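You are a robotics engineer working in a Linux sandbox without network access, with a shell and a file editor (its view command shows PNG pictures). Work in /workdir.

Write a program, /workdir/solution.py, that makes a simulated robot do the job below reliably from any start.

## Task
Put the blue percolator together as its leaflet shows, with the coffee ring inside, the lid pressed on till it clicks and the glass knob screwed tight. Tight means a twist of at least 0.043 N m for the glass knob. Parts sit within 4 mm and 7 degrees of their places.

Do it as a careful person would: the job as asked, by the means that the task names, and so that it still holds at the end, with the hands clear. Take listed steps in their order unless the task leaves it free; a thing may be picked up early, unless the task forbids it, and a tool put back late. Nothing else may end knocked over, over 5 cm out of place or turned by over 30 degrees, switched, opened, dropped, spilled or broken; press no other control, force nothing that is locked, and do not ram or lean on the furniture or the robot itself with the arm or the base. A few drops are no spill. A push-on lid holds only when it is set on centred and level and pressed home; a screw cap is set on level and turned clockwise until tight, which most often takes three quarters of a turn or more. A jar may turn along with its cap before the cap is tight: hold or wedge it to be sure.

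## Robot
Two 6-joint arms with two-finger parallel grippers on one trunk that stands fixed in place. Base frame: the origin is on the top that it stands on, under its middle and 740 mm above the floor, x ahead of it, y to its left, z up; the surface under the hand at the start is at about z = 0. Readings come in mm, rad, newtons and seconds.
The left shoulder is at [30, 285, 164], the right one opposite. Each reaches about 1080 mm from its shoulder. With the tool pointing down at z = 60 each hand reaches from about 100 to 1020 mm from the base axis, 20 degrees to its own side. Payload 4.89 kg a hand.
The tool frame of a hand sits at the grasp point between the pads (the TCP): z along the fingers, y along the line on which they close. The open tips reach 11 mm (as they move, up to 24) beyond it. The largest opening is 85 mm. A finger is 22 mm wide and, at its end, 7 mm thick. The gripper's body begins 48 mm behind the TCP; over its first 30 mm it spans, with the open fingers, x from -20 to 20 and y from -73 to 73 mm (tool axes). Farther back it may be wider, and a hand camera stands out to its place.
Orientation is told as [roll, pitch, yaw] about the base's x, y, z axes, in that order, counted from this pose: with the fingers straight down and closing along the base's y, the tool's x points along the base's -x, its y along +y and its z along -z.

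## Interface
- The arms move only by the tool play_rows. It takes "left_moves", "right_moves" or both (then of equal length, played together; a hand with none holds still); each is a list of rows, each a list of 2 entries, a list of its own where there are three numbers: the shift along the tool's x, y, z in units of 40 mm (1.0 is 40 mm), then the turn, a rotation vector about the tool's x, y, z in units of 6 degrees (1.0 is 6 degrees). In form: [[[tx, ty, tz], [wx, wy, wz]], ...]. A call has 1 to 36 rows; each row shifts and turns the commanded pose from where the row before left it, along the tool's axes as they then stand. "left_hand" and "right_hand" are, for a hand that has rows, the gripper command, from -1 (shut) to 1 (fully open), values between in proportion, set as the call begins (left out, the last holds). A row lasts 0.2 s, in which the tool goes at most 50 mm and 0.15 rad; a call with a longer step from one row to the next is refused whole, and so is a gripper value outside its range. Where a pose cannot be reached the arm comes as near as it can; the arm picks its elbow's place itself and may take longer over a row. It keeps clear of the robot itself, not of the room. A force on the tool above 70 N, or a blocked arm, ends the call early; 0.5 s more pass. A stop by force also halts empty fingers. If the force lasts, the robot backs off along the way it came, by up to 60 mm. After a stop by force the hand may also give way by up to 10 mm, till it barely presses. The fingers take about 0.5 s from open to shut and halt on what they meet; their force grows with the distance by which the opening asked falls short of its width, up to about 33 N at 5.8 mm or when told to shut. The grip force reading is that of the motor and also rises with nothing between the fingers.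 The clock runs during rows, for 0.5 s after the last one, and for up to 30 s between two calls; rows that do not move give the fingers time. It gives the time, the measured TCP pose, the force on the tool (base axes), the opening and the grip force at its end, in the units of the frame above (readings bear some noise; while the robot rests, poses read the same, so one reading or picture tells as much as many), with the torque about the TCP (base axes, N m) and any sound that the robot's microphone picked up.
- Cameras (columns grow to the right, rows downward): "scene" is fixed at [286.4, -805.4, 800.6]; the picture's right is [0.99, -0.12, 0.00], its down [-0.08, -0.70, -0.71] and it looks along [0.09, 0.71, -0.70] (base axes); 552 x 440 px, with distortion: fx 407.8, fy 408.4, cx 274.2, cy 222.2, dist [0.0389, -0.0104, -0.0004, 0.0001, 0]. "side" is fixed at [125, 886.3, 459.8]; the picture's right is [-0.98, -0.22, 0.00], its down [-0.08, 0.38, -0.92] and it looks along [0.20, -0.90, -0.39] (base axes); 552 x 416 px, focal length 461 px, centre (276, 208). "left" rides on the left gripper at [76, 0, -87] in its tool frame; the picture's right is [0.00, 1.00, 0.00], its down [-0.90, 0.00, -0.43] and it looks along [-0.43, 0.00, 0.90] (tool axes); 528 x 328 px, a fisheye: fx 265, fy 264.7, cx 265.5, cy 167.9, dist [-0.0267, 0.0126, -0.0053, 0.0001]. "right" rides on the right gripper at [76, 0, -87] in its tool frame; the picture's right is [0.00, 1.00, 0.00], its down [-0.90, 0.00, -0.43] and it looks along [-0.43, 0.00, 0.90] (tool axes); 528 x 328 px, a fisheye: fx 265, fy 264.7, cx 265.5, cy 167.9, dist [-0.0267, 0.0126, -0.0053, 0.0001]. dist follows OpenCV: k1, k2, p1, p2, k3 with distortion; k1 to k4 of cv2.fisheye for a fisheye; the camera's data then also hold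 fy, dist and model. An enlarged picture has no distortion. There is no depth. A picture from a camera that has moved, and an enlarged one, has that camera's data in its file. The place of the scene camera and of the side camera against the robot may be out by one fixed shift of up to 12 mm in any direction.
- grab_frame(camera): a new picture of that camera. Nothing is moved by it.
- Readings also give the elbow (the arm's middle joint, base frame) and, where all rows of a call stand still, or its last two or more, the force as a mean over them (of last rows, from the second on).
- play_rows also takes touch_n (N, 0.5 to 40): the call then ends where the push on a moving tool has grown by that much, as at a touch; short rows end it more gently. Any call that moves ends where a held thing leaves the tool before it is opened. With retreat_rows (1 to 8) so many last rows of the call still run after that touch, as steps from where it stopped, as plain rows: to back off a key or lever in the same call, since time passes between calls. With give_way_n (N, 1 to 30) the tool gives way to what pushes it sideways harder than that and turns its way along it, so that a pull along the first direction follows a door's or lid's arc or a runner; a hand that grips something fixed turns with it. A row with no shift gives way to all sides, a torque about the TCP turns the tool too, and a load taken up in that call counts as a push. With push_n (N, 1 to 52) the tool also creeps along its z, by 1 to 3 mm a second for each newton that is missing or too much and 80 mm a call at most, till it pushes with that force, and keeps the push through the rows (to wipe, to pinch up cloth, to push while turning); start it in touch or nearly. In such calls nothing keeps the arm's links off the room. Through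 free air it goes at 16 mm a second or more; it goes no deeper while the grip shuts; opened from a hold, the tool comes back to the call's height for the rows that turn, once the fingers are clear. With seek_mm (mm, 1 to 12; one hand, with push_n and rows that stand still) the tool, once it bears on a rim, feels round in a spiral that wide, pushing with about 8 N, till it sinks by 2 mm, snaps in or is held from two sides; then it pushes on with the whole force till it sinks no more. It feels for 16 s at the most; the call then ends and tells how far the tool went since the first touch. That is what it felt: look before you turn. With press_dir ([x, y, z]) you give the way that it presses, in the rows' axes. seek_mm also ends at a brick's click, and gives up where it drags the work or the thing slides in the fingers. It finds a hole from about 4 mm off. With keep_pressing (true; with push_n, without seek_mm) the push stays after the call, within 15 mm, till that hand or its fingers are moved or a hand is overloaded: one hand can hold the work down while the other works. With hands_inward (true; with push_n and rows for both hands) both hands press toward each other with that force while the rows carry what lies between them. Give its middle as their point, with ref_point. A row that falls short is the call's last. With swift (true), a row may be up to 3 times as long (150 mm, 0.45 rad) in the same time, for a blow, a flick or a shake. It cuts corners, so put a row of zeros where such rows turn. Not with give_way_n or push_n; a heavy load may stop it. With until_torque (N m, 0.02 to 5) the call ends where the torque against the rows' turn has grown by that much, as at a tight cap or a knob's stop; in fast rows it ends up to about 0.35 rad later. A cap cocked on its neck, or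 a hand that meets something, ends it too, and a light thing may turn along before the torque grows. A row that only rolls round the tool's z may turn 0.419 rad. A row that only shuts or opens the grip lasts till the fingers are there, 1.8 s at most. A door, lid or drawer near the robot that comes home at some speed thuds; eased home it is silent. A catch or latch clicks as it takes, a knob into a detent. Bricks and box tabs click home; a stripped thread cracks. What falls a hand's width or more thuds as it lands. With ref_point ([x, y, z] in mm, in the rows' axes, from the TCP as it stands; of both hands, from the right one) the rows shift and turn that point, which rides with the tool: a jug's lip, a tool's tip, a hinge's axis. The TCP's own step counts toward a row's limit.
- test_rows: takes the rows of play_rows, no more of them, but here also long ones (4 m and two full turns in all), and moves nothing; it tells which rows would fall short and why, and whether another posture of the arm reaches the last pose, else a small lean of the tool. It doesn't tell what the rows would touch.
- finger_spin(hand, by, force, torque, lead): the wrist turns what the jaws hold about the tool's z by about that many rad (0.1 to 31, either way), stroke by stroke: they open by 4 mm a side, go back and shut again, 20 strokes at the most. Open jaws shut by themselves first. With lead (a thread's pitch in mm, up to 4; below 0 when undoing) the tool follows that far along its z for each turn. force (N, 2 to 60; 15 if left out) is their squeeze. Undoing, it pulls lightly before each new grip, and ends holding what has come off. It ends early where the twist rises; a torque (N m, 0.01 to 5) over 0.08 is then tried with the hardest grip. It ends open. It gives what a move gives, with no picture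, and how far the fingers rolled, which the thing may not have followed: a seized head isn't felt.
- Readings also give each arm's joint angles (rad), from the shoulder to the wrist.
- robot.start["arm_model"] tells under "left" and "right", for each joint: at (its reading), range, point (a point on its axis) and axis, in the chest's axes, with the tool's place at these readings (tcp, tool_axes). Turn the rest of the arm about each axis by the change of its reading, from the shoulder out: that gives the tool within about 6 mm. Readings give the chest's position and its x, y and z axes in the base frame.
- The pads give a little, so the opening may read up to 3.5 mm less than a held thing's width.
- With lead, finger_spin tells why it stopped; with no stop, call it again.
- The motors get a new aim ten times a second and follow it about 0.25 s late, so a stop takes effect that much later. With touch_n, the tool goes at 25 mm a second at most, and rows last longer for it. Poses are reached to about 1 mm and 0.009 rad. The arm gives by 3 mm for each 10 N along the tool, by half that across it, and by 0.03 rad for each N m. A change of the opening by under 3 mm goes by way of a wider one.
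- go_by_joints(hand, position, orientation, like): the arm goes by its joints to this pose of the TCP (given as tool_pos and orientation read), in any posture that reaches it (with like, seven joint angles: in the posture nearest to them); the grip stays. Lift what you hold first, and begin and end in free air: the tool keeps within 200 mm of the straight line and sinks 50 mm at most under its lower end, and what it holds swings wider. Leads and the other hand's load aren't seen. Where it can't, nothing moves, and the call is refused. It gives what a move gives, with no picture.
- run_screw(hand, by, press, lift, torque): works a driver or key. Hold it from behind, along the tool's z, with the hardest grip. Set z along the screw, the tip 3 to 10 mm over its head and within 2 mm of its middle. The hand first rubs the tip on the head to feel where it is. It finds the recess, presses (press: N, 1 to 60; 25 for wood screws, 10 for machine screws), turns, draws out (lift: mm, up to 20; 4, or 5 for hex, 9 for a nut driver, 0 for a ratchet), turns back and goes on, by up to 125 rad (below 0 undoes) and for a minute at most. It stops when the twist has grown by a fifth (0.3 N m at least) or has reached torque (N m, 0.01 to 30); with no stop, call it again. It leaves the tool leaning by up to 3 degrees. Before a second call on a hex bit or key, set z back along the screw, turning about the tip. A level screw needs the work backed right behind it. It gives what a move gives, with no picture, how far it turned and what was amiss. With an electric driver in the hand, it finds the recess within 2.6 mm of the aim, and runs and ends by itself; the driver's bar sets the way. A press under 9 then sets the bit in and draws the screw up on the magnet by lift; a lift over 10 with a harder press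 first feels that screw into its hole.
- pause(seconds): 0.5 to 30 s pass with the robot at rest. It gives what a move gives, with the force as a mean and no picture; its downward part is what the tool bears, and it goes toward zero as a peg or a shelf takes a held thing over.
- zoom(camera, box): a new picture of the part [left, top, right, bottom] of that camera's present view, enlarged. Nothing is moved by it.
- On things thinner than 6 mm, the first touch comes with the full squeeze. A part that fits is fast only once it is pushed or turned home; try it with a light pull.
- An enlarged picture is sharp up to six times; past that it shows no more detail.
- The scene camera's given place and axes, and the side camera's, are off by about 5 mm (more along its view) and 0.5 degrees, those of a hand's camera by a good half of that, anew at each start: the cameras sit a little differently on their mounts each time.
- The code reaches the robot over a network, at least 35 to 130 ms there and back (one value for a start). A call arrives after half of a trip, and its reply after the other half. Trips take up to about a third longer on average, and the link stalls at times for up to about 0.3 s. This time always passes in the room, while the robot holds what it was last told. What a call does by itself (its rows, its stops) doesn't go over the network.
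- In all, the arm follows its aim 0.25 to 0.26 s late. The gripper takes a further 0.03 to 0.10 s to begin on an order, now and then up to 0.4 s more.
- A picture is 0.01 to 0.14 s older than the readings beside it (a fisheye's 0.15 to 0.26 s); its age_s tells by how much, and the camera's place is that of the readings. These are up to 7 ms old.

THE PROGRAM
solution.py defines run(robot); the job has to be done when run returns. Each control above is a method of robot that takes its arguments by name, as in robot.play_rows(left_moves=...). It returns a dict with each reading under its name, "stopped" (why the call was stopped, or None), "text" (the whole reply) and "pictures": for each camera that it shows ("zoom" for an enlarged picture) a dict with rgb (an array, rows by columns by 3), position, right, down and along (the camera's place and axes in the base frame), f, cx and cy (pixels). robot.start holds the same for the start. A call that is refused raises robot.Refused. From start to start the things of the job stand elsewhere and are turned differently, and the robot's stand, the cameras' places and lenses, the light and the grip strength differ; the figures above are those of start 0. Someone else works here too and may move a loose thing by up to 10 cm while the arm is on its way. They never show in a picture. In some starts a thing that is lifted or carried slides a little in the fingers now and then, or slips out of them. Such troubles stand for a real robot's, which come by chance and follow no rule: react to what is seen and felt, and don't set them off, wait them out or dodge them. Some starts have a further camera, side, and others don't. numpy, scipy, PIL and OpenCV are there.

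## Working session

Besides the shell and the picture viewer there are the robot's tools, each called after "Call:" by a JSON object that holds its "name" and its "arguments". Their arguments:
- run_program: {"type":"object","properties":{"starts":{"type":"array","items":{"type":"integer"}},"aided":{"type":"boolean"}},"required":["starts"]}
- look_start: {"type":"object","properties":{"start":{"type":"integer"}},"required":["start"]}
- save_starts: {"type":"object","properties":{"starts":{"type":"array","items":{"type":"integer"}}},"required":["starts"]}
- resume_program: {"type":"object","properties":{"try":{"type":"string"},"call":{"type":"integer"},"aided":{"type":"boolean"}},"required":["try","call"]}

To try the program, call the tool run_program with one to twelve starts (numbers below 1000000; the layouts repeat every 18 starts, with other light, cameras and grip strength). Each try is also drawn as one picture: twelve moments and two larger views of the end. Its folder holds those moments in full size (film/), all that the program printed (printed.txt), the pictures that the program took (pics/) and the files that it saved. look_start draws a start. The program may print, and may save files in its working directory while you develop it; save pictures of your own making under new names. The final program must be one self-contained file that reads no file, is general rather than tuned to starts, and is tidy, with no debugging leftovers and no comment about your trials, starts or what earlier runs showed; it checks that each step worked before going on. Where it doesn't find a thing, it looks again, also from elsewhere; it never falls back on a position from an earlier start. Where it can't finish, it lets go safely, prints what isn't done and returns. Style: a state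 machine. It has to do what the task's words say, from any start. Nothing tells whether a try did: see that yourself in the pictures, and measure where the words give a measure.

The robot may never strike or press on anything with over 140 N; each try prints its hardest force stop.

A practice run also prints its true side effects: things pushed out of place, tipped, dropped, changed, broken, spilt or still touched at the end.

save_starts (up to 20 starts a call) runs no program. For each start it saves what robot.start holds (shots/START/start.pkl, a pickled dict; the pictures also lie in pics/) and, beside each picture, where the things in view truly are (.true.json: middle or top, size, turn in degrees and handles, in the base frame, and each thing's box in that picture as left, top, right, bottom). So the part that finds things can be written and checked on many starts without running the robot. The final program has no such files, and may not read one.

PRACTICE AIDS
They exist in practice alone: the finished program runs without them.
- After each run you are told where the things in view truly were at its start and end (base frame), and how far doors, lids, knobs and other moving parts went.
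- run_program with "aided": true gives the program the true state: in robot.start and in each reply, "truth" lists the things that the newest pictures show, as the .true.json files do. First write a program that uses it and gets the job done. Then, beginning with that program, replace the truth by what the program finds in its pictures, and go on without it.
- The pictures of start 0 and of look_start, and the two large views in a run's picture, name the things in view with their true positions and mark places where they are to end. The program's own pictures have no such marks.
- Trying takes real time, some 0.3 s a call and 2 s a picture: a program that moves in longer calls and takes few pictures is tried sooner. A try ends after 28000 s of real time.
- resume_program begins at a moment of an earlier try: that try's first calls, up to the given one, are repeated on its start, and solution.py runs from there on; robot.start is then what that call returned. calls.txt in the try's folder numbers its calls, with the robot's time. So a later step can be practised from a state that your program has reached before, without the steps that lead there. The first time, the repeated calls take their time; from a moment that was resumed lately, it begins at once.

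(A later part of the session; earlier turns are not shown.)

```bash
cd /workdir; cat src/25_sight.py src/30_arm.py; cat dev/hooks.py dev/build.sh
```

```text
# ------------------------------------------------------------ finding parts

MAP_PITCH = 2.0
TABLE_MIDDLE, TABLE_REACH = np.array([250.0, 0.0]), np.array([400.0, 700.0])


def table_grid(middle, reach, pitch=MAP_PITCH):
    xs, ys = (at + np.arange(-half, half, pitch) for at, half in zip(middle, reach))
    return np.stack(np.meshgrid(xs, ys), -1).astype(np.float32)


def at_height(grid, z):
    return np.dstack([grid, np.full(grid.shape[:2], z)])


def table_tones(view):
    pixels = view.project(at_height(table_grid(TABLE_MIDDLE, (260, 480), 12), 0))
    shown = sample(view.clear, pixels) > 0.5
    return np.median(sample(view.tones, pixels)[shown] if shown.sum() > 50 else view.tones[view.clear > 0], axis=0)


def band(inner, outer):
    """Kernels over a ring on the map: its mean, and the two that weigh edges which run along it."""
    reach = int(outer / MAP_PITCH) + 2
    x, y = np.meshgrid(*[np.arange(-reach, reach + 1, dtype=np.float32) * MAP_PITCH] * 2)
    radius = np.hypot(x, y) + 1e-6
    weight = np.clip(np.minimum(radius - inner, outer - radius) / MAP_PITCH + 0.5, 0, 1)
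    weight /= weight.sum()
    return weight, weight * (x * x - y * y) / radius ** 2, weight * 2 * x * y / radius ** 2


def likeness(view, part, grid):
    """For each spot of the grid, how much the view looks like the part standing there on the bare table."""
    coarse = cv2.resize(grid, None, fx=0.25, fy=0.25, interpolation=cv2.INTER_AREA)
    roundness = 0.0
    for radius, z in part.marks[::-1]:
        pixels = cv2.resize(view.project(at_height(coarse, z)).astype(np.float32), grid.shape[1::-1])
        tones, clear = sample(view.tones, pixels), sample(view.clear, pixels)
        field = edge_field(tones, 0.8) * clear[..., None]
        kernels = band(radius - 1.2, radius + 1.2)[1:]
        roundness += sum(cv2.filter2D(field[..., k], -1, kernels[k]) for k in (0, 1)) / len(part.marks)
    tint = (tones - table_tones(view))[..., 1:]
    off_colour = np.linalg.norm(cv2.filter2D(tint, -1, band(-9, 0.85 * radius)[0]) - part.tint, axis=-1)
    coloured = np.exp(-0.5 * (off_colour / (0.08 + 0.25 * np.hypot(*part.tint))) ** 2)
    bare = np.exp(-0.5 * (smooth(tint, 1.0) ** 2).sum(-1) / 0.17 ** 2) * np.clip(1 - np.linalg.norm(field, axis=-1), 0, 1)
    alone = cv2.filter2D(bare * clear, -1, band(radius + 6, radius + 20)[0])
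    return (np.maximum(roundness, 0) * (0.3 + 0.7 * coloured) * (0.15 + 0.85 * alone)).astype(np.float32)


def likely_spots(views, part, middle=TABLE_MIDDLE, reach=TABLE_REACH, count=12):
    """The likeliest places of the part as (score, pose), best first, by the two views that agree best."""
    grid = table_grid(middle, reach)
    maps = np.array([smooth(cv2.dilate(likeness(view, part, grid), np.ones((5, 5), np.uint8)), 1.0) for view in views])
    scores, spots = np.sort(maps, 0)[-2:].mean(0), []
    while len(spots) < count and scores.max() > 0.08:
        spot = grid[np.unravel_index(scores.argmax(), scores.shape)]
        spots.append((scores.max(), frame([*spot, 0.0])))
        scores[np.linalg.norm(grid - spot, axis=-1) < part.body.radius + 10] = 0
    return spots


def with_handle(views, place):
    """The pot's pose, turned so that its handle and spout lie where the views show a narrow blue stripe."""
    stripe = np.array([(x, 0, 121) for x in range(64, 102, 4)] + [(-x, 0, 140) for x in range(58, 72, 4)])
    poses = [frame(place[:3, 3], turn(UP * yaw)) for yaw in np.radians(np.arange(0, 360, 3))]
    votes = np.zeros(len(poses))
    for view in views:
        blue = smooth((view.tones[..., 2] < table_tones(view)[2] - 0.45) * view.clear, 1.0)
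        on, left, right = (sample(blue, view.project([carried(pose, stripe + [0, y, 0]) for pose in poses])) for y in (0, 17, -17))
        votes += (on - np.maximum(left, right)).clip(0).mean(1)
    return poses[votes.argmax()]


def rim_rays(view, middle, radius):
    """Rays, in the camera's frame, to where a blue rim meets the table behind it."""
    radii = radius + np.arange(-4, 4, 0.1)
    outward = circle(1.0, 120)
    pixels = view.project(middle + outward[:, None] * radii[:, None])
    red, _, blue = view.lens["rgb"].astype(np.float32).transpose(2, 0, 1)
    warmth = sample(smooth(red - blue, 1.0), pixels)
    slope = warmth[:, 4:] - warmth[:, :-4]
    near_peak = abs(np.arange(slope.shape[1]) - slope.argmax(1)[:, None]) < 8
    weight = (np.maximum(slope - 0.5 * slope.max(1, keepdims=True), 0) + 1e-9) * near_peak
    points = middle + outward * (weight @ radii[2:-2] / weight.sum(1))[:, None]
    sharp = (slope.max(1) > 0.4 * np.median(slope.max(1))) & (sample(view.clear, pixels).min(1) > 0.5)
    return carried(np.linalg.inv(view.pose), points[sharp])


def camera_correction(views, middles, radius):
    """How the camera really sits on its mount, from views of one rim; also the rim's mean misfit."""
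    rays = [rim_rays(view, middle, radius) for view, middle in zip(views, middles)]
    x, y, height = np.mean(middles, 0)

    def misfit(guess):
        gaps = [guess[:3] / 30, guess[3:6] * 5, [guess[8] - radius]]
        for view, bundle in zip(views, rays):
            camera = view.given @ frame(guess[:3], turn(guess[3:6]))
            ways = bundle @ camera[:3, :3].T
            hits = camera[:2, 3] + ways[:, :2] * (height - camera[2, 3]) / ways[:, 2:]
            gaps.append(np.linalg.norm(hits - guess[6:8], axis=1) - guess[8])
        return np.concatenate(gaps)

    best = least_squares(misfit, [0] * 6 + [x, y, radius], loss="soft_l1", f_scale=0.15, x_scale=[1] * 3 + [0.005] * 3 + [1] * 3)
    return frame(best.x[:3], turn(best.x[3:6])), np.median(abs(best.fun))
# -------------------------------------------------------------------- arms

STILL = [[0.0, 0.0, 0.0], [0.0, 0.0, 0.0]]
ROW_MM, ROW_RAD, MOST_ROWS = 40.0, np.radians(6), 36


class Arm:
    """One arm: its readings, its kinematics, its moves and its camera."""

    def __init__(self, link, side):
        self.link, self.side = link, side
        self.sign = 1.0 if side == "left" else -1.0
        model = link.reading["arm_model"][side]
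        point, across = np.array(model["point"]), np.array(model["axis"][1])
        self.base = point[0] * [1, 1, 0] + link.reading["chest position"]

        def in_plane(vector):
            return np.linalg.norm(np.cross(vector, across))

        self.upper, self.fore = in_plane(point[3] - point[1]), in_plane(point[4] - point[3])
        self.offset = abs((point[5] - point[0]) @ across)
        self.wrist_link = abs((point[6] - point[5]) @ model["axis"][5])
        self.hand_length = abs((point[5] - model["tcp"]) @ model["axis"][6])
        self.aim = self.pose
        self.lens = link.reading["pictures"][side]
        self.mount = np.linalg.inv(self.pose) @ camera_pose(self.lens)
        self.correction, self.calibrated = np.eye(4), False

    def read(self, name):
        return self.link.reading[f"{self.side}_{name}"]

    @property
    def pose(self):
        return frame(self.read("tool_pos"), Rotation.from_euler("xyz", self.read("orientation")).as_matrix() @ FINGERS_DOWN)

    @property
    def opening(self):
        return float(self.read("gripper_width"))

    # Kinematics, for the posture with the elbow up.

    def wrist(self, pose):
        return pose[:3, 3] - self.hand_length * pose[:3, 2]

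    def heading(self, pose):
        """The direction of the plane in which the arm folds."""
        x, y, _ = self.wrist(pose) - self.base
        return np.arctan2(y, x) + self.sign * np.arcsin(min(1.0, self.offset / np.hypot(x, y)))

    def roll(self, pose):
        """About the angle of the last joint."""
        return wrap(yaw_of(pose) - self.heading(pose))

    def links(self, pose):
        """The arm as rods (end, end, radius) from the foot to the hand, or None if it can't take this pose."""
        wrist, heading = self.wrist(pose), self.heading(pose)
        if np.hypot(*(wrist - self.base)[:2]) < self.offset + 35:
            return None
        ahead = np.array([np.cos(heading), np.sin(heading), 0.0])
        inward = self.sign * np.cross(ahead, UP)
        bend = self.sign * np.cross(inward, pose[:3, 2])
        if np.linalg.norm(bend) < 0.4:
            return None
        bend = unit(bend)
        corner = wrist - self.wrist_link * bend
        out, height = (corner - self.base) @ ahead, corner[2] - self.base[2]
        span = np.hypot(out, height)
        if not 150 < span < self.upper + self.fore - 25:
            return None
        rise = np.arctan2(height, out) + np.arccos((span ** 2 + self.upper ** 2 - self.fore ** 2) / (2 * span * self.upper))
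        elbow = self.base + self.upper * (np.cos(rise) * ahead + np.sin(rise) * UP)
        side = self.offset * inward
        return [(self.base * [1, 1, 0], self.base + 10 * UP, 66.0),
                (self.base, self.base + 1.18 * side, 61.0),
                (self.base + side, elbow + side, 50.0),
                (elbow + 1.1 * side, elbow, 62.0),
                (elbow, corner - side, 42.0),
                (corner - 1.1 * side, corner, 42.0),
                (corner, wrist + 15 * bend, 42.0),
                (wrist - 15 * pose[:3, 2], wrist + 90 * pose[:3, 2], 42.0)]

    # Paths are lists of poses, one for each row.

    @staticmethod
    def line(start, goal, step=30.0):
        swing = np.linalg.norm(turn_vector(start[:3, :3].T @ goal[:3, :3]))
        count = int(max(1, np.ceil(np.linalg.norm(goal[:3, 3] - start[:3, 3]) / step), np.ceil(swing / 0.13)))
        return [between(start, goal, (k + 1) / count) for k in range(count)]

    def sweep(self, start, goal):
        """A path that swings the wrist round the arm's foot and keeps the last joint within its range."""
        def polar(pose):
            x, y, z = self.wrist(pose) - self.base
            return np.array([np.hypot(x, y), np.arctan2(y, x), z, self.heading(pose) + self.roll(pose)])

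        ends = polar(start), polar(goal)
        leans = [frame(np.zeros(3), turn(-UP * end[3]) @ pose[:3, :3]) for end, pose in zip(ends, (start, goal))]

        def at(share):
            radius, angle, z, yaw = ends[0] + share * (ends[1] - ends[0])
            axes = turn(UP * yaw) @ between(*leans, share)[:3, :3]
            wrist = self.base + [radius * np.cos(angle), radius * np.sin(angle), z]
            return frame(wrist + self.hand_length * axes[:, 2], axes)

        probes = [at(share) for share in np.linspace(0, 1, 9)]
        pace = max(max(np.linalg.norm(b[:3, 3] - a[:3, 3]) / 40, np.linalg.norm(turn_vector(a[:3, :3].T @ b[:3, :3])) / 0.14)
                   for a, b in zip(probes, probes[1:]))
        count = int(np.ceil(8 * pace)) + 1
        return [at((k + 1) / count) for k in range(count)]

    def rows(self, path):
        rows, last = [], self.aim
        for pose in path:
            step = np.linalg.inv(last) @ pose
            rows.append([(step[:3, 3] / ROW_MM).tolist(), (turn_vector(step[:3, :3]) / ROW_RAD).tolist()])
            last = pose
        return rows

    def reaches(self, path, then=()):
        """Whether the robot says that it can follow this path, and go on through the poses in then."""
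        path = path[::-1][::int(np.ceil(len(path) / 10))][::-1] + list(then)
        return "fall short" not in self.link.call("test_rows", **{f"{self.side}_moves": self.rows(path)})["text"]

    # Moves return why they were stopped, or None.

    def follow(self, path, opening=None, rest=0, **options):
        path = list(path) + [path[-1] if path else self.aim] * rest
        if opening is not None:
            options[f"{self.side}_hand"] = float(np.clip(opening / 42.5 - 1, -1, 1))
        for first in range(0, len(path), MOST_ROWS):
            piece = path[first:first + MOST_ROWS]
            reply = self.link.call("play_rows", **{f"{self.side}_moves": self.rows(piece)}, **options)
            short = np.linalg.norm(self.pose[:3, 3] - piece[-1][:3, 3]) > 14
            if reply["stopped"] or (short and "push_n" not in options):
                self.aim = self.pose
                return reply["stopped"] or "the arm fell short"
            self.aim = shifted(piece[-1], UP * (self.pose[2, 3] - piece[-1][2, 3]) * ("push_n" in options))
        return None

    def move(self, goal, step=30.0, **options):
        return self.follow(self.line(self.aim, goal, step), **options)

    def grip(self, opening):
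        return self.follow([], opening, rest=4)

    def settle(self, goal, **options):
        """Go to a pose, and trim it until the readings agree."""
        stopped = self.move(goal, 12.0, **options)
        for _ in range(6):
            error = goal[:3, 3] - self.pose[:3, 3]
            swing = turn_vector(goal[:3, :3] @ self.pose[:3, :3].T)
            if stopped or (np.hypot(*error[:2]) < 0.6 and abs(error[2]) < 1.2 and np.linalg.norm(swing) < 0.007):
                return stopped
            swing *= np.linalg.norm(swing) > 0.004
            self.aim = frame(goal[:3, 3] - 0.7 * error, turn(-0.7 * swing) @ goal[:3, :3])
            stopped = self.move(goal, **options)
        return stopped or ("the arm fell short" if np.linalg.norm(goal[:3, 3] - self.pose[:3, 3]) > 2 else None)

    # Pictures.

    def picture(self):
        picture = self.link.call("grab_frame", camera=self.side)["pictures"][self.side]
        return View(picture, self.correction, self.pose, self.opening)

    def close_up(self, points):
        """An enlarged picture of the part of the view that holds these points, or None if they are out of sight."""
        view = View(self.lens)
        view.pose = self.pose @ self.mount
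        pixels = view.project(points)
        low, high = np.maximum(pixels.min(0) - 6, 0), np.minimum(pixels.max(0) + 6, view.size)
        if min(high - low) < 12:
            return None
        reply = self.link.call("zoom", camera=self.side, box=[int(v) for v in (*low, *high)])
        return View(reply["pictures"]["zoom"], self.correction, self.pose, self.opening)


class Link:
    """The robot, with its newest readings."""

    def __init__(self, robot):
        self.robot, self.reading = robot, dict(robot.start)
        self.clicked = False  # whether a click was heard since this was last set back

    def call(self, name, **arguments):
        reply = getattr(self.robot, name)(**arguments)
        self.reading.update({key: value for key, value in reply.items() if key != "pictures"})
        self.clicked |= any(sound in str(reply.get("heard")) for sound in ("snap", "click"))
        return reply

# ---- development hooks (never part of the final program)
import pickle, time, traceback, builtins, base64
_NAMES={'pot':'enamel percolator pot','pump stem':'pump stem','spring':'basket spring','basket':'coffee basket','coffee ring':'coffee filter ring','spreader plate':'spreader plate','lid':'percolator lid','glass knob':'glass knob'}
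_T={}; _REC=[]; _SNAP={}; _S=dict(state='',calls=0,pics=0); _LOG=[]
def log(*a): _LOG.append(' '.join(str(x) for x in a))
def print(*a): log('!!',*a); builtins.print(f"#{_S['calls']}",*a)
def _true(name):
    t=_T.get(_NAMES[name])
    if t is None: return None
    c=np.array(t['centre'],float)
    if name=='pot': y=np.radians(t['yaw']); c[:2]-=13.5*np.array([np.cos(y),np.sin(y)])
    c[2]=t['foot_top_z'][0]; return c
_call=Link.call
def _hook_call(self,name,**a):
    r=_call(self,name,**a); _S['calls']+=1
    if r.get('pictures'):
        for p in r['pictures'].values(): _S['pics']+=1; p['call']=_S['calls']
        if 'truth' in r:
            _S['fresh']={t['name'] for t in r['truth']}
            for t in r['truth']: _T[t['name']]=t
    if name=='test_rows':
        if 'fall short' in r['text']: log('   test_rows:',r['text'][:120].replace('\n',' '))
    elif name=='play_rows' and (r['stopped'] or r.get('heard') or 'touch_n' in a or 'push_n' in a):
        s='left' if 'left_moves' in a else 'right'
        log(f"   #{_S['calls']} p={np.round(r[s+'_tool_pos'],1).tolist()} F={r[s+'_ft_force']} Tz={r[s+'_torque'][2]} w={r[s+'_gripper_width']} {str(r['stopped']).replace('stopped in row','row').replace('the force on the tool changed by as much','TOUCH')[:50]} {r.get('heard','')}")
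    return r
Link.call=_hook_call
def _hook_match(self,view,part,place,freedom,least=CLEAR_FIT):
    if view is None: log('   no view'); return None
    others=self.in_the_way(part)
    pose,q=view.fit(part.body,place,freedom,others)
    t=_true(part.name) if _NAMES[part.name] in _S.get('fresh',()) else None
    hand=self.held is not None and part is self.part
    tt=_T.get(_NAMES[part.name],{}).get('tilt')
    log(f"   #{_S['calls']} fit {part.name}{' in hand' if hand else ''} q={q:.2f}{'' if q>=least else ' NO'} moved={np.round(pose[:3,3]-place[:3,3],1).tolist()} tilt={np.degrees(tilt_of(pose)):.1f}"+('' if t is None else f" err={np.round(pose[:3,3]-t,1).tolist()} true tilt {tt}"))
    _REC.append(dict(call=view.lens['call'],state=_S['state'],part=part.name,hand=hand,cam=view.pose,tool=view.tool,opening=view.opening,place=place,freedom=freedom,pose=pose,q=q,least=least,truth=t,tilt=tt,side=self.arm.side,
        thing=_T.get(_NAMES[part.name]),others=[([p.name for p in LEAFLET_ORDER if p.body is b][0],w) for b,w in others]))
    return pose if q>=least else None
Job.match=_hook_match
_cc=camera_correction
def camera_correction(*a):
    c,m=_cc(*a); log('   correction',c[:3,3].round(2),np.degrees(turn_vector(c[:3,:3])).round(2),'misfit',round(m,3)); return c,m
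def _snapshot(j):
    d={k:v for k,v in j.__dict__.items() if k not in ('link','cell','places','stack','spots','arm','setbacks','views')}
    arms=[{k:({kk:vv for kk,vv in v.items() if kk!='rgb'} if k=='lens' else v) for k,v in a.__dict__.items() if k!='link'} for a in j.cell.arms]
    return pickle.dumps(dict(d=d,arms=arms,places={p.name:w for p,w in j.places.items()},stack=len(j.stack),spots={p.name:w for p,w in j.spots.items()},
        arm=j.cell.arms.index(j.arm),setbacks=[(str(s),getattr(s,'then',None)) for s in j.setbacks],edge=j.cell.far_edge,clicked=j.link.clicked,
        reading={k:v for k,v in j.link.reading.items() if k not in ('pictures','truth')}))
def _restore(robot,blob):
    z=pickle.loads(blob); by={p.name:p for p in LEAFLET_ORDER}
    j=object.__new__(Job); j.__dict__.update(z['d']); j.link=Link(robot); j.link.clicked=z['clicked']
    j.link.reading={**z['reading'],**j.link.reading}
    arms=[]
    for d in z['arms']:
        a=object.__new__(Arm); a.__dict__.update(d); a.link=j.link; a.lens['rgb']=np.zeros((328,528,3),np.uint8); arms.append(a)
    j.cell=Cell(arms); j.cell.far_edge=z['edge']; j.places=j.cell.places; j.places.update({by[n]:w for n,w in z['places'].items()})
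    j.stack=LEAFLET_ORDER[:z['stack']]; j.spots={by[n]:w for n,w in z['spots'].items()}; j.arm=arms[z['arm']]; j.setbacks=[Setback(*s) for s in z['setbacks']]
    return j
def _wrap(name):
    f=getattr(Job,name)
    def g(self):
        if _S.get('jump'): return _S.pop('jump')
        _S['state']=name; t0=time.process_time()
        _SNAP[_S['calls']]=(name,_snapshot(self))
        log(f"#{_S['calls']} t={self.link.reading['t']:.0f} {name} {self.part.name}")
        if 'before' in globals():
            n=before(self,name)
            if n: return n
        n=f(self)
        if name=='survey':
            for p in LEAFLET_ORDER:
                if p in self.spots:
                    w=self.places.get(p); t=_true(p.name)
                    log('   ',p.name,None if w is None else w[:2,3].round(),[round(float(s),2) for s,_ in self.spots.get(p,[])[:3]],'' if t is None else f"true {t.round()} tilt {_T[_NAMES[p.name]]['tilt']}", (round(np.degrees(np.arctan2(w[1,0],w[0,0]))),_T.get(_NAMES['pot'],{}).get('yaw')) if p is POT and w is not None else '')
        if name=='choose' and n=='find': log(f"    {self.arm.side} lean {np.degrees(np.arcsin(self.pickup[2,0])):.0f} roll {self.arm.roll(self.pickup):.1f}")
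        if name=='screw': log('    turned',round(self.turned,2))
        if time.process_time()-t0>8: log('    cpu',round(time.process_time()-t0))
        return n
    setattr(Job,name,g)
for _n in STATES: _wrap(_n)
def run(robot):
    for t in robot.start.get('truth',[]): _T[t['name']]=t
    t0=time.time()
    try:
        if RESUME:
            _S['calls'],_S['jump'],blob=pickle.loads(base64.b64decode(RESUME)); _restore(robot,blob).run()
        else: Job(robot).run()
    except Exception: print(traceback.format_exc())
    builtins.print('calls',_S['calls'],'pics',_S['pics'],'real',round(time.time()-t0))
    pickle.dump(_REC,open('rec.pkl','wb')); pickle.dump(_SNAP,open('snap.pkl','wb')); open('log.txt','w').write('\n'.join(_LOG)+'\n')
#!/bin/bash
# build.sh final | dev [experiment.py] | resume TRY CALL [experiment.py]
cd /workdir
python3 - "$@" <<'P'
import sys,glob,re,pickle,base64
s='\n\n'.join(open(f).read().rstrip('\n')+'\n' for f in sorted(glob.glob('src/*.py')))
a=sys.argv[1:]
if a[0]!='final':
    states=re.findall(r'    def (\w+)\(self\):\n',s[s.index('    # States.'):]); res=None
    if a[0]=='resume':
        snaps=pickle.load(open(f'runs/{a[1]}/snap.pkl','rb')); c=int(a[2]); print('state',snaps[c][0])
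        res=base64.b64encode(pickle.dumps((c,*snaps[c])))
    s+=f"\nRESUME={res!r}\nSTATES={states}\n"+open('dev/hooks.py').read()
    if a[-1].endswith('.py'): s+='\n'+open(a[-1]).read()
open('solution.py','w').write(s); compile(s,'solution.py','exec')
P
```

```bash
cd /workdir; cat src/40_cell.py; cat dev/lib.py; ls tries 2>/dev/null | tail -30
```

```text
# ---------------------------------------------------------- room to move in

TRUNK = [((0, 0, 0), (0, 0, 900), 22), ((-90, 0, 65), (50, 0, 65), 38), ((0, 0, 0), (0, 0, 20), 58)]
LEAFLET = [((95 + 0.73 * z, -500, z), (95 + 0.73 * z, 500, z), 60) for z in (30, 90, 150, 210)]
SAFE_HEIGHT = 195.0  # over everything on the table
MOST_ROLL = 2.75


@lru_cache
def hand_tree(opening):
    """Points all through the hand, for asking how far something is from it."""
    points = []
    for corners in hand_blocks(opening):
        a, b, c, d = corners[:4]
        lengths = np.linalg.norm([b - a, c - d, d - a, c - b, corners[4] - a], axis=1)
        counts = (np.array([max(lengths[:2]), max(lengths[2:4]), lengths[4]]) / 4).astype(int) + 2
        face = np.linspace(np.linspace(a, b, counts[0]), np.linspace(d, c, counts[0]), counts[1])
        points.append(np.linspace(face, face + corners[4] - a, counts[2]).reshape(-1, 3))
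    return cKDTree(np.concatenate(points), leafsize=32)


def room(arm, pose, opening, obstacles, load=None):
    """The least gap, up to 30 mm, between the arm at this pose and the obstacles (balls x, y, z, radius).

    load is the held part's body and its pose in the tool frame."""
    links = arm.links(pose)
    if links is None or abs(arm.roll(pose)) > MOST_ROLL + 0.15:
        return -np.inf
    high = obstacles[obstacles[:, 2] + obstacles[:, 3] > 70]
    gaps = [30.0] + [(gap_to_rod(high[:, :3], a, b) - high[:, 3] - radius).min() for a, b, radius in links[1:]]
    balls = np.concatenate([obstacles, beads(links[:5])])
    points, radii = carried(np.linalg.inv(pose), balls[:, :3]), balls[:, 3]
    tree, big = hand_tree(round(opening / 3) * 3), radii > 20
    near = np.linalg.norm(points - np.clip(points, tree.mins, tree.maxes), axis=1) - radii < 30
    for group, bound in ((near & big, 130), (near & ~big, 38)):
        gaps.append(np.min(tree.query(points[group], distance_upper_bound=bound)[0] - radii[group], initial=30))
    if load:
        body, held = load
        axis = carried(held, [UP * 0, UP * body.height])
        gaps.append((gap_to_rod(points[big], *axis) - radii[big]).min() - body.radius + 12)
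    return min(gaps)


class Cell:
    """What stands where, and the ways that the arms have among it."""

    def __init__(self, arms):
        self.arms, self.places = arms, {}
        self.far_edge = 0.0  # the farthest that a part has stood; beyond it the leaflet leans back

    def other(self, arm):
        return self.arms[arm is self.arms[0]]

    def obstacles(self, arm, without=(), other_pose=None):
        """The trunk, the other arm, the parts and the leaflet, as balls."""
        other = self.other(arm)
        pose = other.aim if other_pose is None else other_pose
        balls = [beads(TRUNK + (other.links(pose) or []) + [(*carried(pose, [-UP * 100, -UP * 60]), 100)])]
        for part, place in self.places.items():
            self.far_edge = max(self.far_edge, place[0, 3] + part.body.radius)
            if part not in without:
                balls.append(np.pad(carried(place, part.body.skin), ((0, 0), (0, 1))))
        if POT in self.places:
            extras = beads(HANDLE_AND_SPOUT)
            balls.append(np.c_[carried(self.places[POT], extras[:, :3]), extras[:, 3]])
            balls.append(beads(LEAFLET) + [self.far_edge, 0, 0, 0])
        return np.concatenate(balls)

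    def is_free(self, part, place):
        """Whether the part could stand here, clear of the robot's feet and of the other parts."""
        taken = [(arm.base, 75) for arm in self.arms] + [(UP, 50)]
        taken += [(where[:3, 3], other.body.radius) for other, where in self.places.items() if other is not part]
        return all(np.hypot(*(place[:3, 3] - middle)[:2]) > radius + part.body.radius - 6 for middle, radius in taken)

    def route(self, arm, goal, opening, load=None):
        """A clear path to the goal: straight up, across above everything, straight down. None if there is none."""
        def raised(pose, more=0.0):
            lowest = pose[2, 3] - 28 if load is None else carried(pose @ load[1], load[0].skin)[:, 2].min()
            return shifted(pose, UP * (max(0.0, SAFE_HEIGHT - lowest) + more))

        def outward(pose):
            away = (arm.wrist(pose) - arm.base) * [1, 1, 0]
            return shifted(pose, unit(away) * np.clip(420 - np.linalg.norm(away), -150, 150))

        obstacles = self.obstacles(arm)
        for more, detour in ((0, False), (0, True), (70, False), (70, True)):
            start, end = raised(arm.aim, more), raised(goal, more)
            stops = [start, outward(start), outward(end), end] if detour else [start, end]
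            across = [pose for a, b in zip(stops, stops[1:]) for pose in arm.sweep(a, b)]
            least = min(8.0, room(arm, start, opening, obstacles, load) - 1)
            if all(room(arm, pose, opening, obstacles, load) > least for pose in across):
                return arm.line(arm.aim, start) + across + arm.line(end, goal)
        return None

    def parking(self, arm):
        """A pose out of the other arm's way: as far round to its own side as its shoulder has room."""
        obstacles, best = self.obstacles(arm, other_pose=frame([400, -arm.sign * 700, 400], FINGERS_DOWN)), None
        for heading in np.arange(0, 1.3, 0.15):
            axes = turn(UP * arm.sign * heading)
            pose = frame(arm.base * [1, 1, 0] + axes @ [330, -arm.sign * arm.offset, 400], axes @ FINGERS_DOWN)
            if best is not None and room(arm, pose, 85, obstacles) < 15:
                break
            best = pose
        return best

    def grasps(self, part, usual_arm):
        """The ways to take the part, as (arm, tool pose), the best first."""
        place, opening, options = self.places[part], part.width + part.slack, []
        for arm in self.arms:
            obstacles = self.obstacles(arm, [part], self.parking(self.other(arm)))
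            for lean in np.radians([lean for lean in (0, 10, 20, 30, 40, -10, -20) if lean <= part.lean]):
                for yaw in np.radians(np.arange(0, 360, 15)):
                    pose = part.grasp(place, yaw, lean)
                    stretch = np.hypot(*(arm.wrist(pose) - arm.base)[:2])
                    cost = (120 * abs(lean) + 8 * (lean < 0) + 3 * abs(arm.roll(pose)) + 5 * (arm is not usual_arm)
                            + 6 * (not arm.calibrated) + max(0, stretch - 600) / 10 + max(0, 230 - stretch) / 3)
                    if abs(arm.roll(pose)) < MOST_ROLL and arm.links(pose):
                        options.append((cost, arm, pose, obstacles))
        found = []
        for cost, arm, pose, obstacles in sorted(options, key=lambda option: option[0]):
            if len(found) >= 6 and cost > sorted(option[0] for option in found)[5]:
                break
            gap = np.inf
            for rise in (0, 50, 100, 150, 210):
                gap = gap if gap < 7 else min(gap, room(arm, shifted(pose, UP * rise), opening, obstacles))
            if gap >= 7:
                found.append((cost + 1.5 * max(0, 22 - gap), arm, pose))
        return [(arm, pose) for _, arm, pose in sorted(found, key=lambda option: option[0])]
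import sys,os,json,pickle,glob,time
import numpy as np,cv2
os.chdir('/workdir')
for f in sorted(glob.glob('src/[0-5]*.py')): exec(compile(open(f).read(),f,'exec'))
NAMES={'pot':'enamel percolator pot','stem':'pump stem','spring':'basket spring','basket':'coffee basket','ring':'coffee filter ring','spreader':'spreader plate','lid':'percolator lid','knob':'glass knob'}
P=dict(zip(NAMES,LEAFLET_ORDER)); KEY={p:n for n,p in P.items()}; BODIES={n:p.body for n,p in P.items()}
def load(path):
    d=json.load(open(path[:-4]+'.json'))
    d={k:(np.array(v) if isinstance(v,list) else v) for k,v in d.items()}
    d['rgb']=cv2.imread(path)[:,:,::-1].copy(); return d
def true_place(T,name):
    t=T.get(NAMES[name])
    if t is None: return None
    c=np.array(t['centre'],float)
    if name=='pot': y=np.radians(t['yaw']); c[:2]-=13.5*np.array([np.cos(y),np.sin(y)])
    c[2]=t['foot_top_z'][0]; return c
def overlay(view,body,pose,scale=1,col=(0,255,0),im=None):
    if im is None: im=cv2.resize(np.ascontiguousarray(view.lens['rgb'][:,:,::-1]),None,fx=scale,fy=scale,interpolation=cv2.INTER_CUBIC)
    eye=carried(np.linalg.inv(pose),view.pose[:3,3]); p,w=body.edges(eye)
    for u,v in view.project(carried(pose,p)):
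        cv2.circle(im,(int(((u+.5)*scale-.5)*16),int(((v+.5)*scale-.5)*16)),14,col,-1,cv2.LINE_AA,4)
    return im
def montage(ims,cols,out='tmp/m.png',labels=None,scale=1):
    ims=[cv2.resize(i,None,fx=scale,fy=scale,interpolation=cv2.INTER_AREA) if scale!=1 else i for i in ims]
    h=max(i.shape[0] for i in ims); w=max(i.shape[1] for i in ims)
    M=np.zeros(((len(ims)+cols-1)//cols*h,cols*w,3),np.uint8)
    for k,i in enumerate(ims):
        r,c=divmod(k,cols); M[r*h:r*h+i.shape[0],c*w:c*w+i.shape[1]]=i
        if labels: cv2.putText(M,str(labels[k]),(c*w+3,r*h+12),0,0.42,(0,255,255),1)
    cv2.imwrite(out,M)
BYNAME={p.name:p for p in LEAFLET_ORDER}
def pictures(d):
    calls=[int(l.split()[0]) for l in open(d+'/calls.txt') if l.split()[-1] in ('zoom','grab_frame')]
    fs=sorted([f for f in glob.glob(d+'/pics/*.png') if '/000_' not in f],key=lambda f:int(os.path.basename(f).split('_')[0]))
    return dict(zip(calls,fs))
def records(pattern,part=None,state=None,hand=None):
    out=[]
    for f in sorted(glob.glob(f'runs/{pattern}/rec.pkl')):
        d=os.path.dirname(f); files=pictures(d)
        for r in pickle.load(open(f,'rb')):
            if part and r['part']!=P[part].name: continue
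            if state and r['state'] not in state: continue
            if hand is not None and r['hand']!=hand: continue
            r['run']=d[5:]; r['file']=files[r['call']]; out.append(r)
    return out
def view_of(r):
    v=View(load(r['file']),np.eye(4),r['tool'],r['opening']); v.pose=r['cam']; return v
def others_of(r): return [(BYNAME[n].body,w) for n,w in r['others']]
def show(r,pose=None,body=None,gamma=0.8):
    v=view_of(r); body=body or BYNAME[r['part']].body; pose=r['pose'] if pose is None else pose
    im=((np.ascontiguousarray(v.lens['rgb'][:,:,::-1])/255.)**gamma*255).astype(np.uint8)
    p,a=v.edges(body,pose,others_of(r))
    if len(p):
      for u,w in v.project(carried(pose,p)): cv2.circle(im,(int(u*16),int(w*16)),14,(0,255,0),-1,cv2.LINE_AA,4)
    return im
MOUNT=None
def survey_views(d,first=0,count=6):
    """the wide pictures of a try, as Views"""
    global MOUNT
    if MOUNT is None:
        class R: start=pickle.load(open('shots/0/start.pkl','rb'))
        MOUNT=Arm(Link(R),'left').mount
    fs=[f for c,f in sorted(pictures(d).items()) if 'zoom' not in f][first:first+count]
    out=[]
    for f in fs:
        p=load(f); out.append(View(p,np.eye(4),camera_pose(p)@np.linalg.inv(MOUNT),85.0))
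    return out
def layout(s):
    T={}
    for f in glob.glob(f'shots/{s%18}/pics/*.true.json'):
        for t in json.load(open(f))['things']: T[t['name']]=t
    if s%18==13: T['basket spring']=dict(centre=[116,160,8],foot_top_z=[0,16])
    return T
```

```bash
cd /workdir; ls runs | tail -8; d=$(ls -d runs/020*48*); grep -n "" $d/log.txt | sed -n '/grasp lid/,$p' | cut -c1-220
```

```text
018_start27
018_start29
018_start30
019_start30
020_start36
020_start43
020_start47
020_start48
129:#192 t=319 grasp lid
130:   #193 p=[371.9, -270.1, 49.9] F=[0.5, 0.6, -0.4] Tz=0.01 w=59.2 None 
131:#195 t=324 carry lid
132:   #198 fit lid in hand q=0.78 moved=[-0.2, 0.5, -3.5] tilt=0.2 err=[-0.7, 0.2, -0.1] true tilt 0
133:   #199 fit pot q=0.80 moved=[-0.2, -1.0, 0.0] tilt=0.0 err=[-0.5, -0.5, 0.0] true tilt 0
134:#199 t=328 align lid
135:   #201 fit lid in hand q=0.75 moved=[0.4, -0.1, -0.4] tilt=0.2 err=[0.1, 0.7, -0.2] true tilt 0
136:   #202 fit pot q=0.65 moved=[0.8, 0.4, 0.0] tilt=0.0 err=[0.3, -0.1, 0.0] true tilt 0
137:#209 t=339 insert lid
138:   #210 p=[341.6, -91.2, 191.3] F=[0.4, 0.2, 1.5] Tz=0.0 w=33.7 row 9 (right hand): TOUCH as was asked; the comman 
139:   #211 p=[341.6, -91.2, 191.3] F=[0.9, 0.3, 0.9] Tz=0.0 w=48.0 None snap
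140:#212 t=345 verify lid
141:   #214 fit lid q=0.82 moved=[0.7, -0.1, 0.0] tilt=0.0 err=[-0.5, 0.1, -1.0] true tilt 0
142:#214 t=347 press lid
143:   #217 fit lid q=0.77 moved=[0.0, 0.1, 0.0] tilt=0.0 err=[-0.5, 0.3, -1.0] true tilt 0
144:   #220 p=[340.6, -89.5, 184.9] F=[1.0, 1.5, 0.3] Tz=0.02 w=59.3 None 
145:#224 t=360 verify lid
146:   #226 fit lid q=0.80 moved=[-0.4, 1.6, 0.0] tilt=0.0 err=[-0.6, 1.0, -1.0] true tilt 0
147:#226 t=361 choose glass knob
148:   test_rows: right hand would fall short: row 8, 9 (row 8: the arm would meet the robot's body; short by 27.0 mm and 0.0 rad; another
149:   test_rows: right hand would fall short: row 7, 8 (row 7: the arm would meet the robot's body; short by 55.0 mm and 0.0 rad; another
150:    right lean 40 roll 0.6
151:#230 t=368 find glass knob
152:   #231 fit glass knob q=0.52 moved=[0.9, 0.9, 0.0] tilt=0.0 err=[-1.1, -1.1, 0.0] true tilt 0
153:#231 t=368 approach glass knob
154:   #233 fit glass knob q=0.50 moved=[-0.0, 0.3, 0.0] tilt=0.0 err=[-1.2, -0.8, 0.0] true tilt 0
155:#235 t=374 grasp glass knob
156:   #236 p=[119.4, -303.2, 38.3] F=[0.1, -0.3, -0.4] Tz=0.0 w=58.3 None 
157:#238 t=379 carry glass knob
158:   #241 fit glass knob in hand q=0.72 moved=[-0.7, -0.1, -0.9] tilt=0.3 err=[-0.8, -0.9, -0.7] true tilt 0
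159:   #242 fit lid q=0.68 moved=[-1.4, -3.4, 0.0] tilt=0.0 err=[-2.0, -2.4, -1.0] true tilt 0
160:#242 t=385 align glass knob
161:   #244 fit glass knob in hand q=0.78 moved=[0.2, 0.1, -0.1] tilt=0.3 err=[-0.6, -0.6, -1.4] true tilt 0
162:   #245 fit lid q=0.84 moved=[0.8, 1.6, 0.0] tilt=0.0 err=[-1.2, -0.9, -1.0] true tilt 0
163:#247 t=392 insert glass knob
164:   #248 p=[342.2, -83.1, 212.1] F=[-0.3, 0.4, -3.9] Tz=0.02 w=33.3 row 4 (right hand): TOUCH as was asked; the comman 
165:#250 t=397 verify glass knob
166:   #252 fit glass knob q=0.89 moved=[0.3, -0.1, 0.0] tilt=0.0 err=[-0.7, -0.5, -2.0] true tilt 0
167:#252 t=399 screw glass knob
168:   #255 fit lid q=0.79 moved=[0.1, 1.3, 0.0] tilt=0.0 err=[-0.9, -0.1, -1.0] true tilt 0
169:   #259 p=[338.9, -91.1, 206.7] F=[-0.2, -0.9, -0.4] Tz=0.02 w=57.3 None 
170:   #261 p=[340.1, -90.2, 206.7] F=[1.7, -1.4, 9.5] Tz=0.01 w=33.1 None 
171:   #262 p=[340.7, -90.9, 205.3] F=[1.4, -2.2, 10.2] Tz=0.05 w=33.1 None 
172:   #263 p=[339.8, -91.2, 204.4] F=[-0.1, -4.1, 8.9] Tz=0.02 w=33.1 None 
173:   #264 p=[339.8, -90.7, 204.5] F=[-3.3, -5.6, 13.1] Tz=0.05 w=33.1 None 
174:   #270 fit lid q=0.73 moved=[-0.2, 0.8, 0.0] tilt=0.0 err=[-1.1, -0.4, -1.0] true tilt 0
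175:   #274 p=[338.9, -90.3, 204.9] F=[-0.3, -1.0, -0.1] Tz=-0.01 w=56.8 None 
176:   #275 p=[338.8, -90.3, 205.6] F=[-1.1, 0.3, 3.1] Tz=0.01 w=33.4 None pop
177:   #276 p=[339.5, -89.8, 204.5] F=[0.2, 0.3, 11.6] Tz=-0.03 w=33.4 None 
178:   #277 p=[340.5, -90.5, 203.9] F=[4.6, -0.6, 11.3] Tz=0.0 w=33.4 None 
179:   #278 p=[339.4, -91.1, 203.0] F=[1.2, -0.9, 10.0] Tz=0.03 w=33.4 None 
180:   #279 p=[339.1, -91.0, 202.9] F=[0.8, -1.5, 11.0] Tz=0.01 w=33.4 None 
181:   #285 fit lid q=0.76 moved=[-0.2, 0.8, 0.0] tilt=0.0 err=[-1.3, 0.5, -1.0] true tilt 0
182:   #289 p=[338.4, -89.0, 202.6] F=[0.5, -0.7, 0.1] Tz=0.04 w=57.9 None 
183:   #291 p=[339.2, -88.7, 202.1] F=[1.1, 0.0, 8.5] Tz=0.03 w=33.5 None 
184:   #292 p=[340.6, -89.3, 201.8] F=[1.1, -0.5, 1.1] Tz=0.01 w=33.5 row 12 (right hand): the torque grew by the amount 
185:   #297 fit lid q=0.74 moved=[-0.2, -0.2, 0.0] tilt=0.0 err=[-1.6, 0.2, -1.0] true tilt 0
186:   #300 p=[337.9, -90.3, 201.4] F=[-0.2, 0.0, 0.0] Tz=-0.01 w=57.7 None 
187:   #302 p=[338.4, -89.8, 201.7] F=[-0.4, -0.5, 1.2] Tz=-0.03 w=33.7 row 7 (right hand): the torque grew by the amount  
188:    turned 12.93
189:#304 t=510 verify glass knob
190:   #306 fit glass knob q=0.56 moved=[0.1, 0.2, 0.0] tilt=0.0 err=[-1.5, 0.4, -2.0] true tilt 0
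191:#306 t=512 finish glass knob
```

```bash
cd /workdir; grep -h -o "snap\|pop\|click\|thud\|crack" runs/*/log.txt runs/*/printed.txt | sort | uniq -c
```

```text
      2 pop
      8 snap
      1 thud
```

```bash
cd /workdir; ls runs/020_start48; cat runs/020_start48/printed.txt | tail; grep -n "snap\|pop" runs/*/log.txt runs/*/printed.txt | cut -c1-240; sed -n '/grasp lid/,/choose glass/p' runs/020_start36/log.txt | cut -c1-200
```

```text
calls.txt
film
film.png
log.txt
pics
printed.txt
rec.pkl
snap.pkl
solution.py
calls 308 pics 74 real 944
runs/020_start36/log.txt:176:   #295 p=[424.8, -205.5, 184.5] F=[0.9, -0.3, 0.7] Tz=-0.04 w=34.9 row 11 (right hand): TOUCH as was asked; the comma snap
runs/020_start48/log.txt:139:   #211 p=[341.6, -91.2, 191.3] F=[0.9, 0.3, 0.9] Tz=0.0 w=48.0 None snap
runs/020_start48/log.txt:176:   #275 p=[338.8, -90.3, 205.6] F=[-1.1, 0.3, 3.1] Tz=0.01 w=33.4 None pop
runs/008_start0/printed.txt:64:      | heard: snap
runs/013_start0/printed.txt:51:      | heard: pop
runs/017_start18/printed.txt:162:   #218 p=[424.8, -203.5, 184.8] F=[-0.4, -0.5, 0.8] Tz=0.03 w=34.5 stopped in row 11 (right hand): the force on the tool changed by as mu snap
runs/018_start19/printed.txt:177:   #258 p=[380.5, 115.7, 184.9] F=[0.6, -0.3, 0.5] Tz=-0.04 w=33.6 row 12 (right hand): the force on the tool changed by as muc snap
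runs/018_start21/printed.txt:154:   #214 p=[256.8, -24.4, 186.1] F=[1.2, -0.4, 0.7] Tz=0.04 w=33.6 row 10 (right hand): the force on the tool changed by as muc snap
runs/018_start27/printed.txt:141:   #207 p=[267.0, -137.2, 185.0] F=[-0.8, 0.3, 0.3] Tz=0.03 w=34.0 row 9 (right hand): the force on the tool changed by as much snap
runs/018_start30/printed.txt:170:   #262 p=[339.0, -92.5, 185.2] F=[-4.2, -0.8, 17.5] Tz=0.04 w=33.6 None snap
#268 t=411 grasp lid
   #269 p=[352.6, -434.8, 50.1] F=[0.1, 1.0, 0.7] Tz=0.0 w=59.3 None 
#271 t=415 carry lid
   #274 fit lid in hand q=0.70 moved=[0.4, 0.6, -0.2] tilt=0.4 err=[-0.5, 0.2, -0.1] true tilt 0
   #275 fit pot q=0.82 moved=[0.6, -1.7, 0.0] tilt=0.0 err=[-0.2, -0.2, 0.0] true tilt 0
#275 t=420 align lid
   #277 fit lid in hand q=0.75 moved=[-0.0, 0.3, -0.2] tilt=0.4 err=[-0.4, 0.3, 0.3] true tilt 0
   #278 fit pot q=0.61 moved=[0.5, 0.5, 0.0] tilt=0.0 err=[0.3, 0.3, 0.0] true tilt 0
#282 t=428 insert lid
   #283 p=[423.5, -205.7, 194.3] F=[0.7, -0.3, -1.0] Tz=-0.01 w=34.8 row 8 (right hand): TOUCH as was asked; the comman 
#285 t=434 verify lid
   #287 fit lid q=0.76 moved=[0.6, -0.2, 0.0] tilt=0.0 err=[-0.2, 0.1, -1.0] true tilt 0
#287 t=435 press lid
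   #290 fit lid q=0.69 moved=[-0.1, 0.1, 0.0] tilt=0.0 err=[-0.3, 0.2, -1.0] true tilt 0
   #293 p=[424.7, -205.5, 184.9] F=[-0.1, 1.2, 1.2] Tz=0.02 w=58.1 None 
   #295 p=[424.8, -205.5, 184.5] F=[0.9, -0.3, 0.7] Tz=-0.04 w=34.9 row 11 (right hand): TOUCH as was asked; the comma snap
#298 t=451 verify lid
   #300 fit lid q=0.80 moved=[0.0, -0.5, 0.0] tilt=0.0 err=[-0.8, -0.2, 0.0] true tilt 0
#300 t=452 choose glass knob
```

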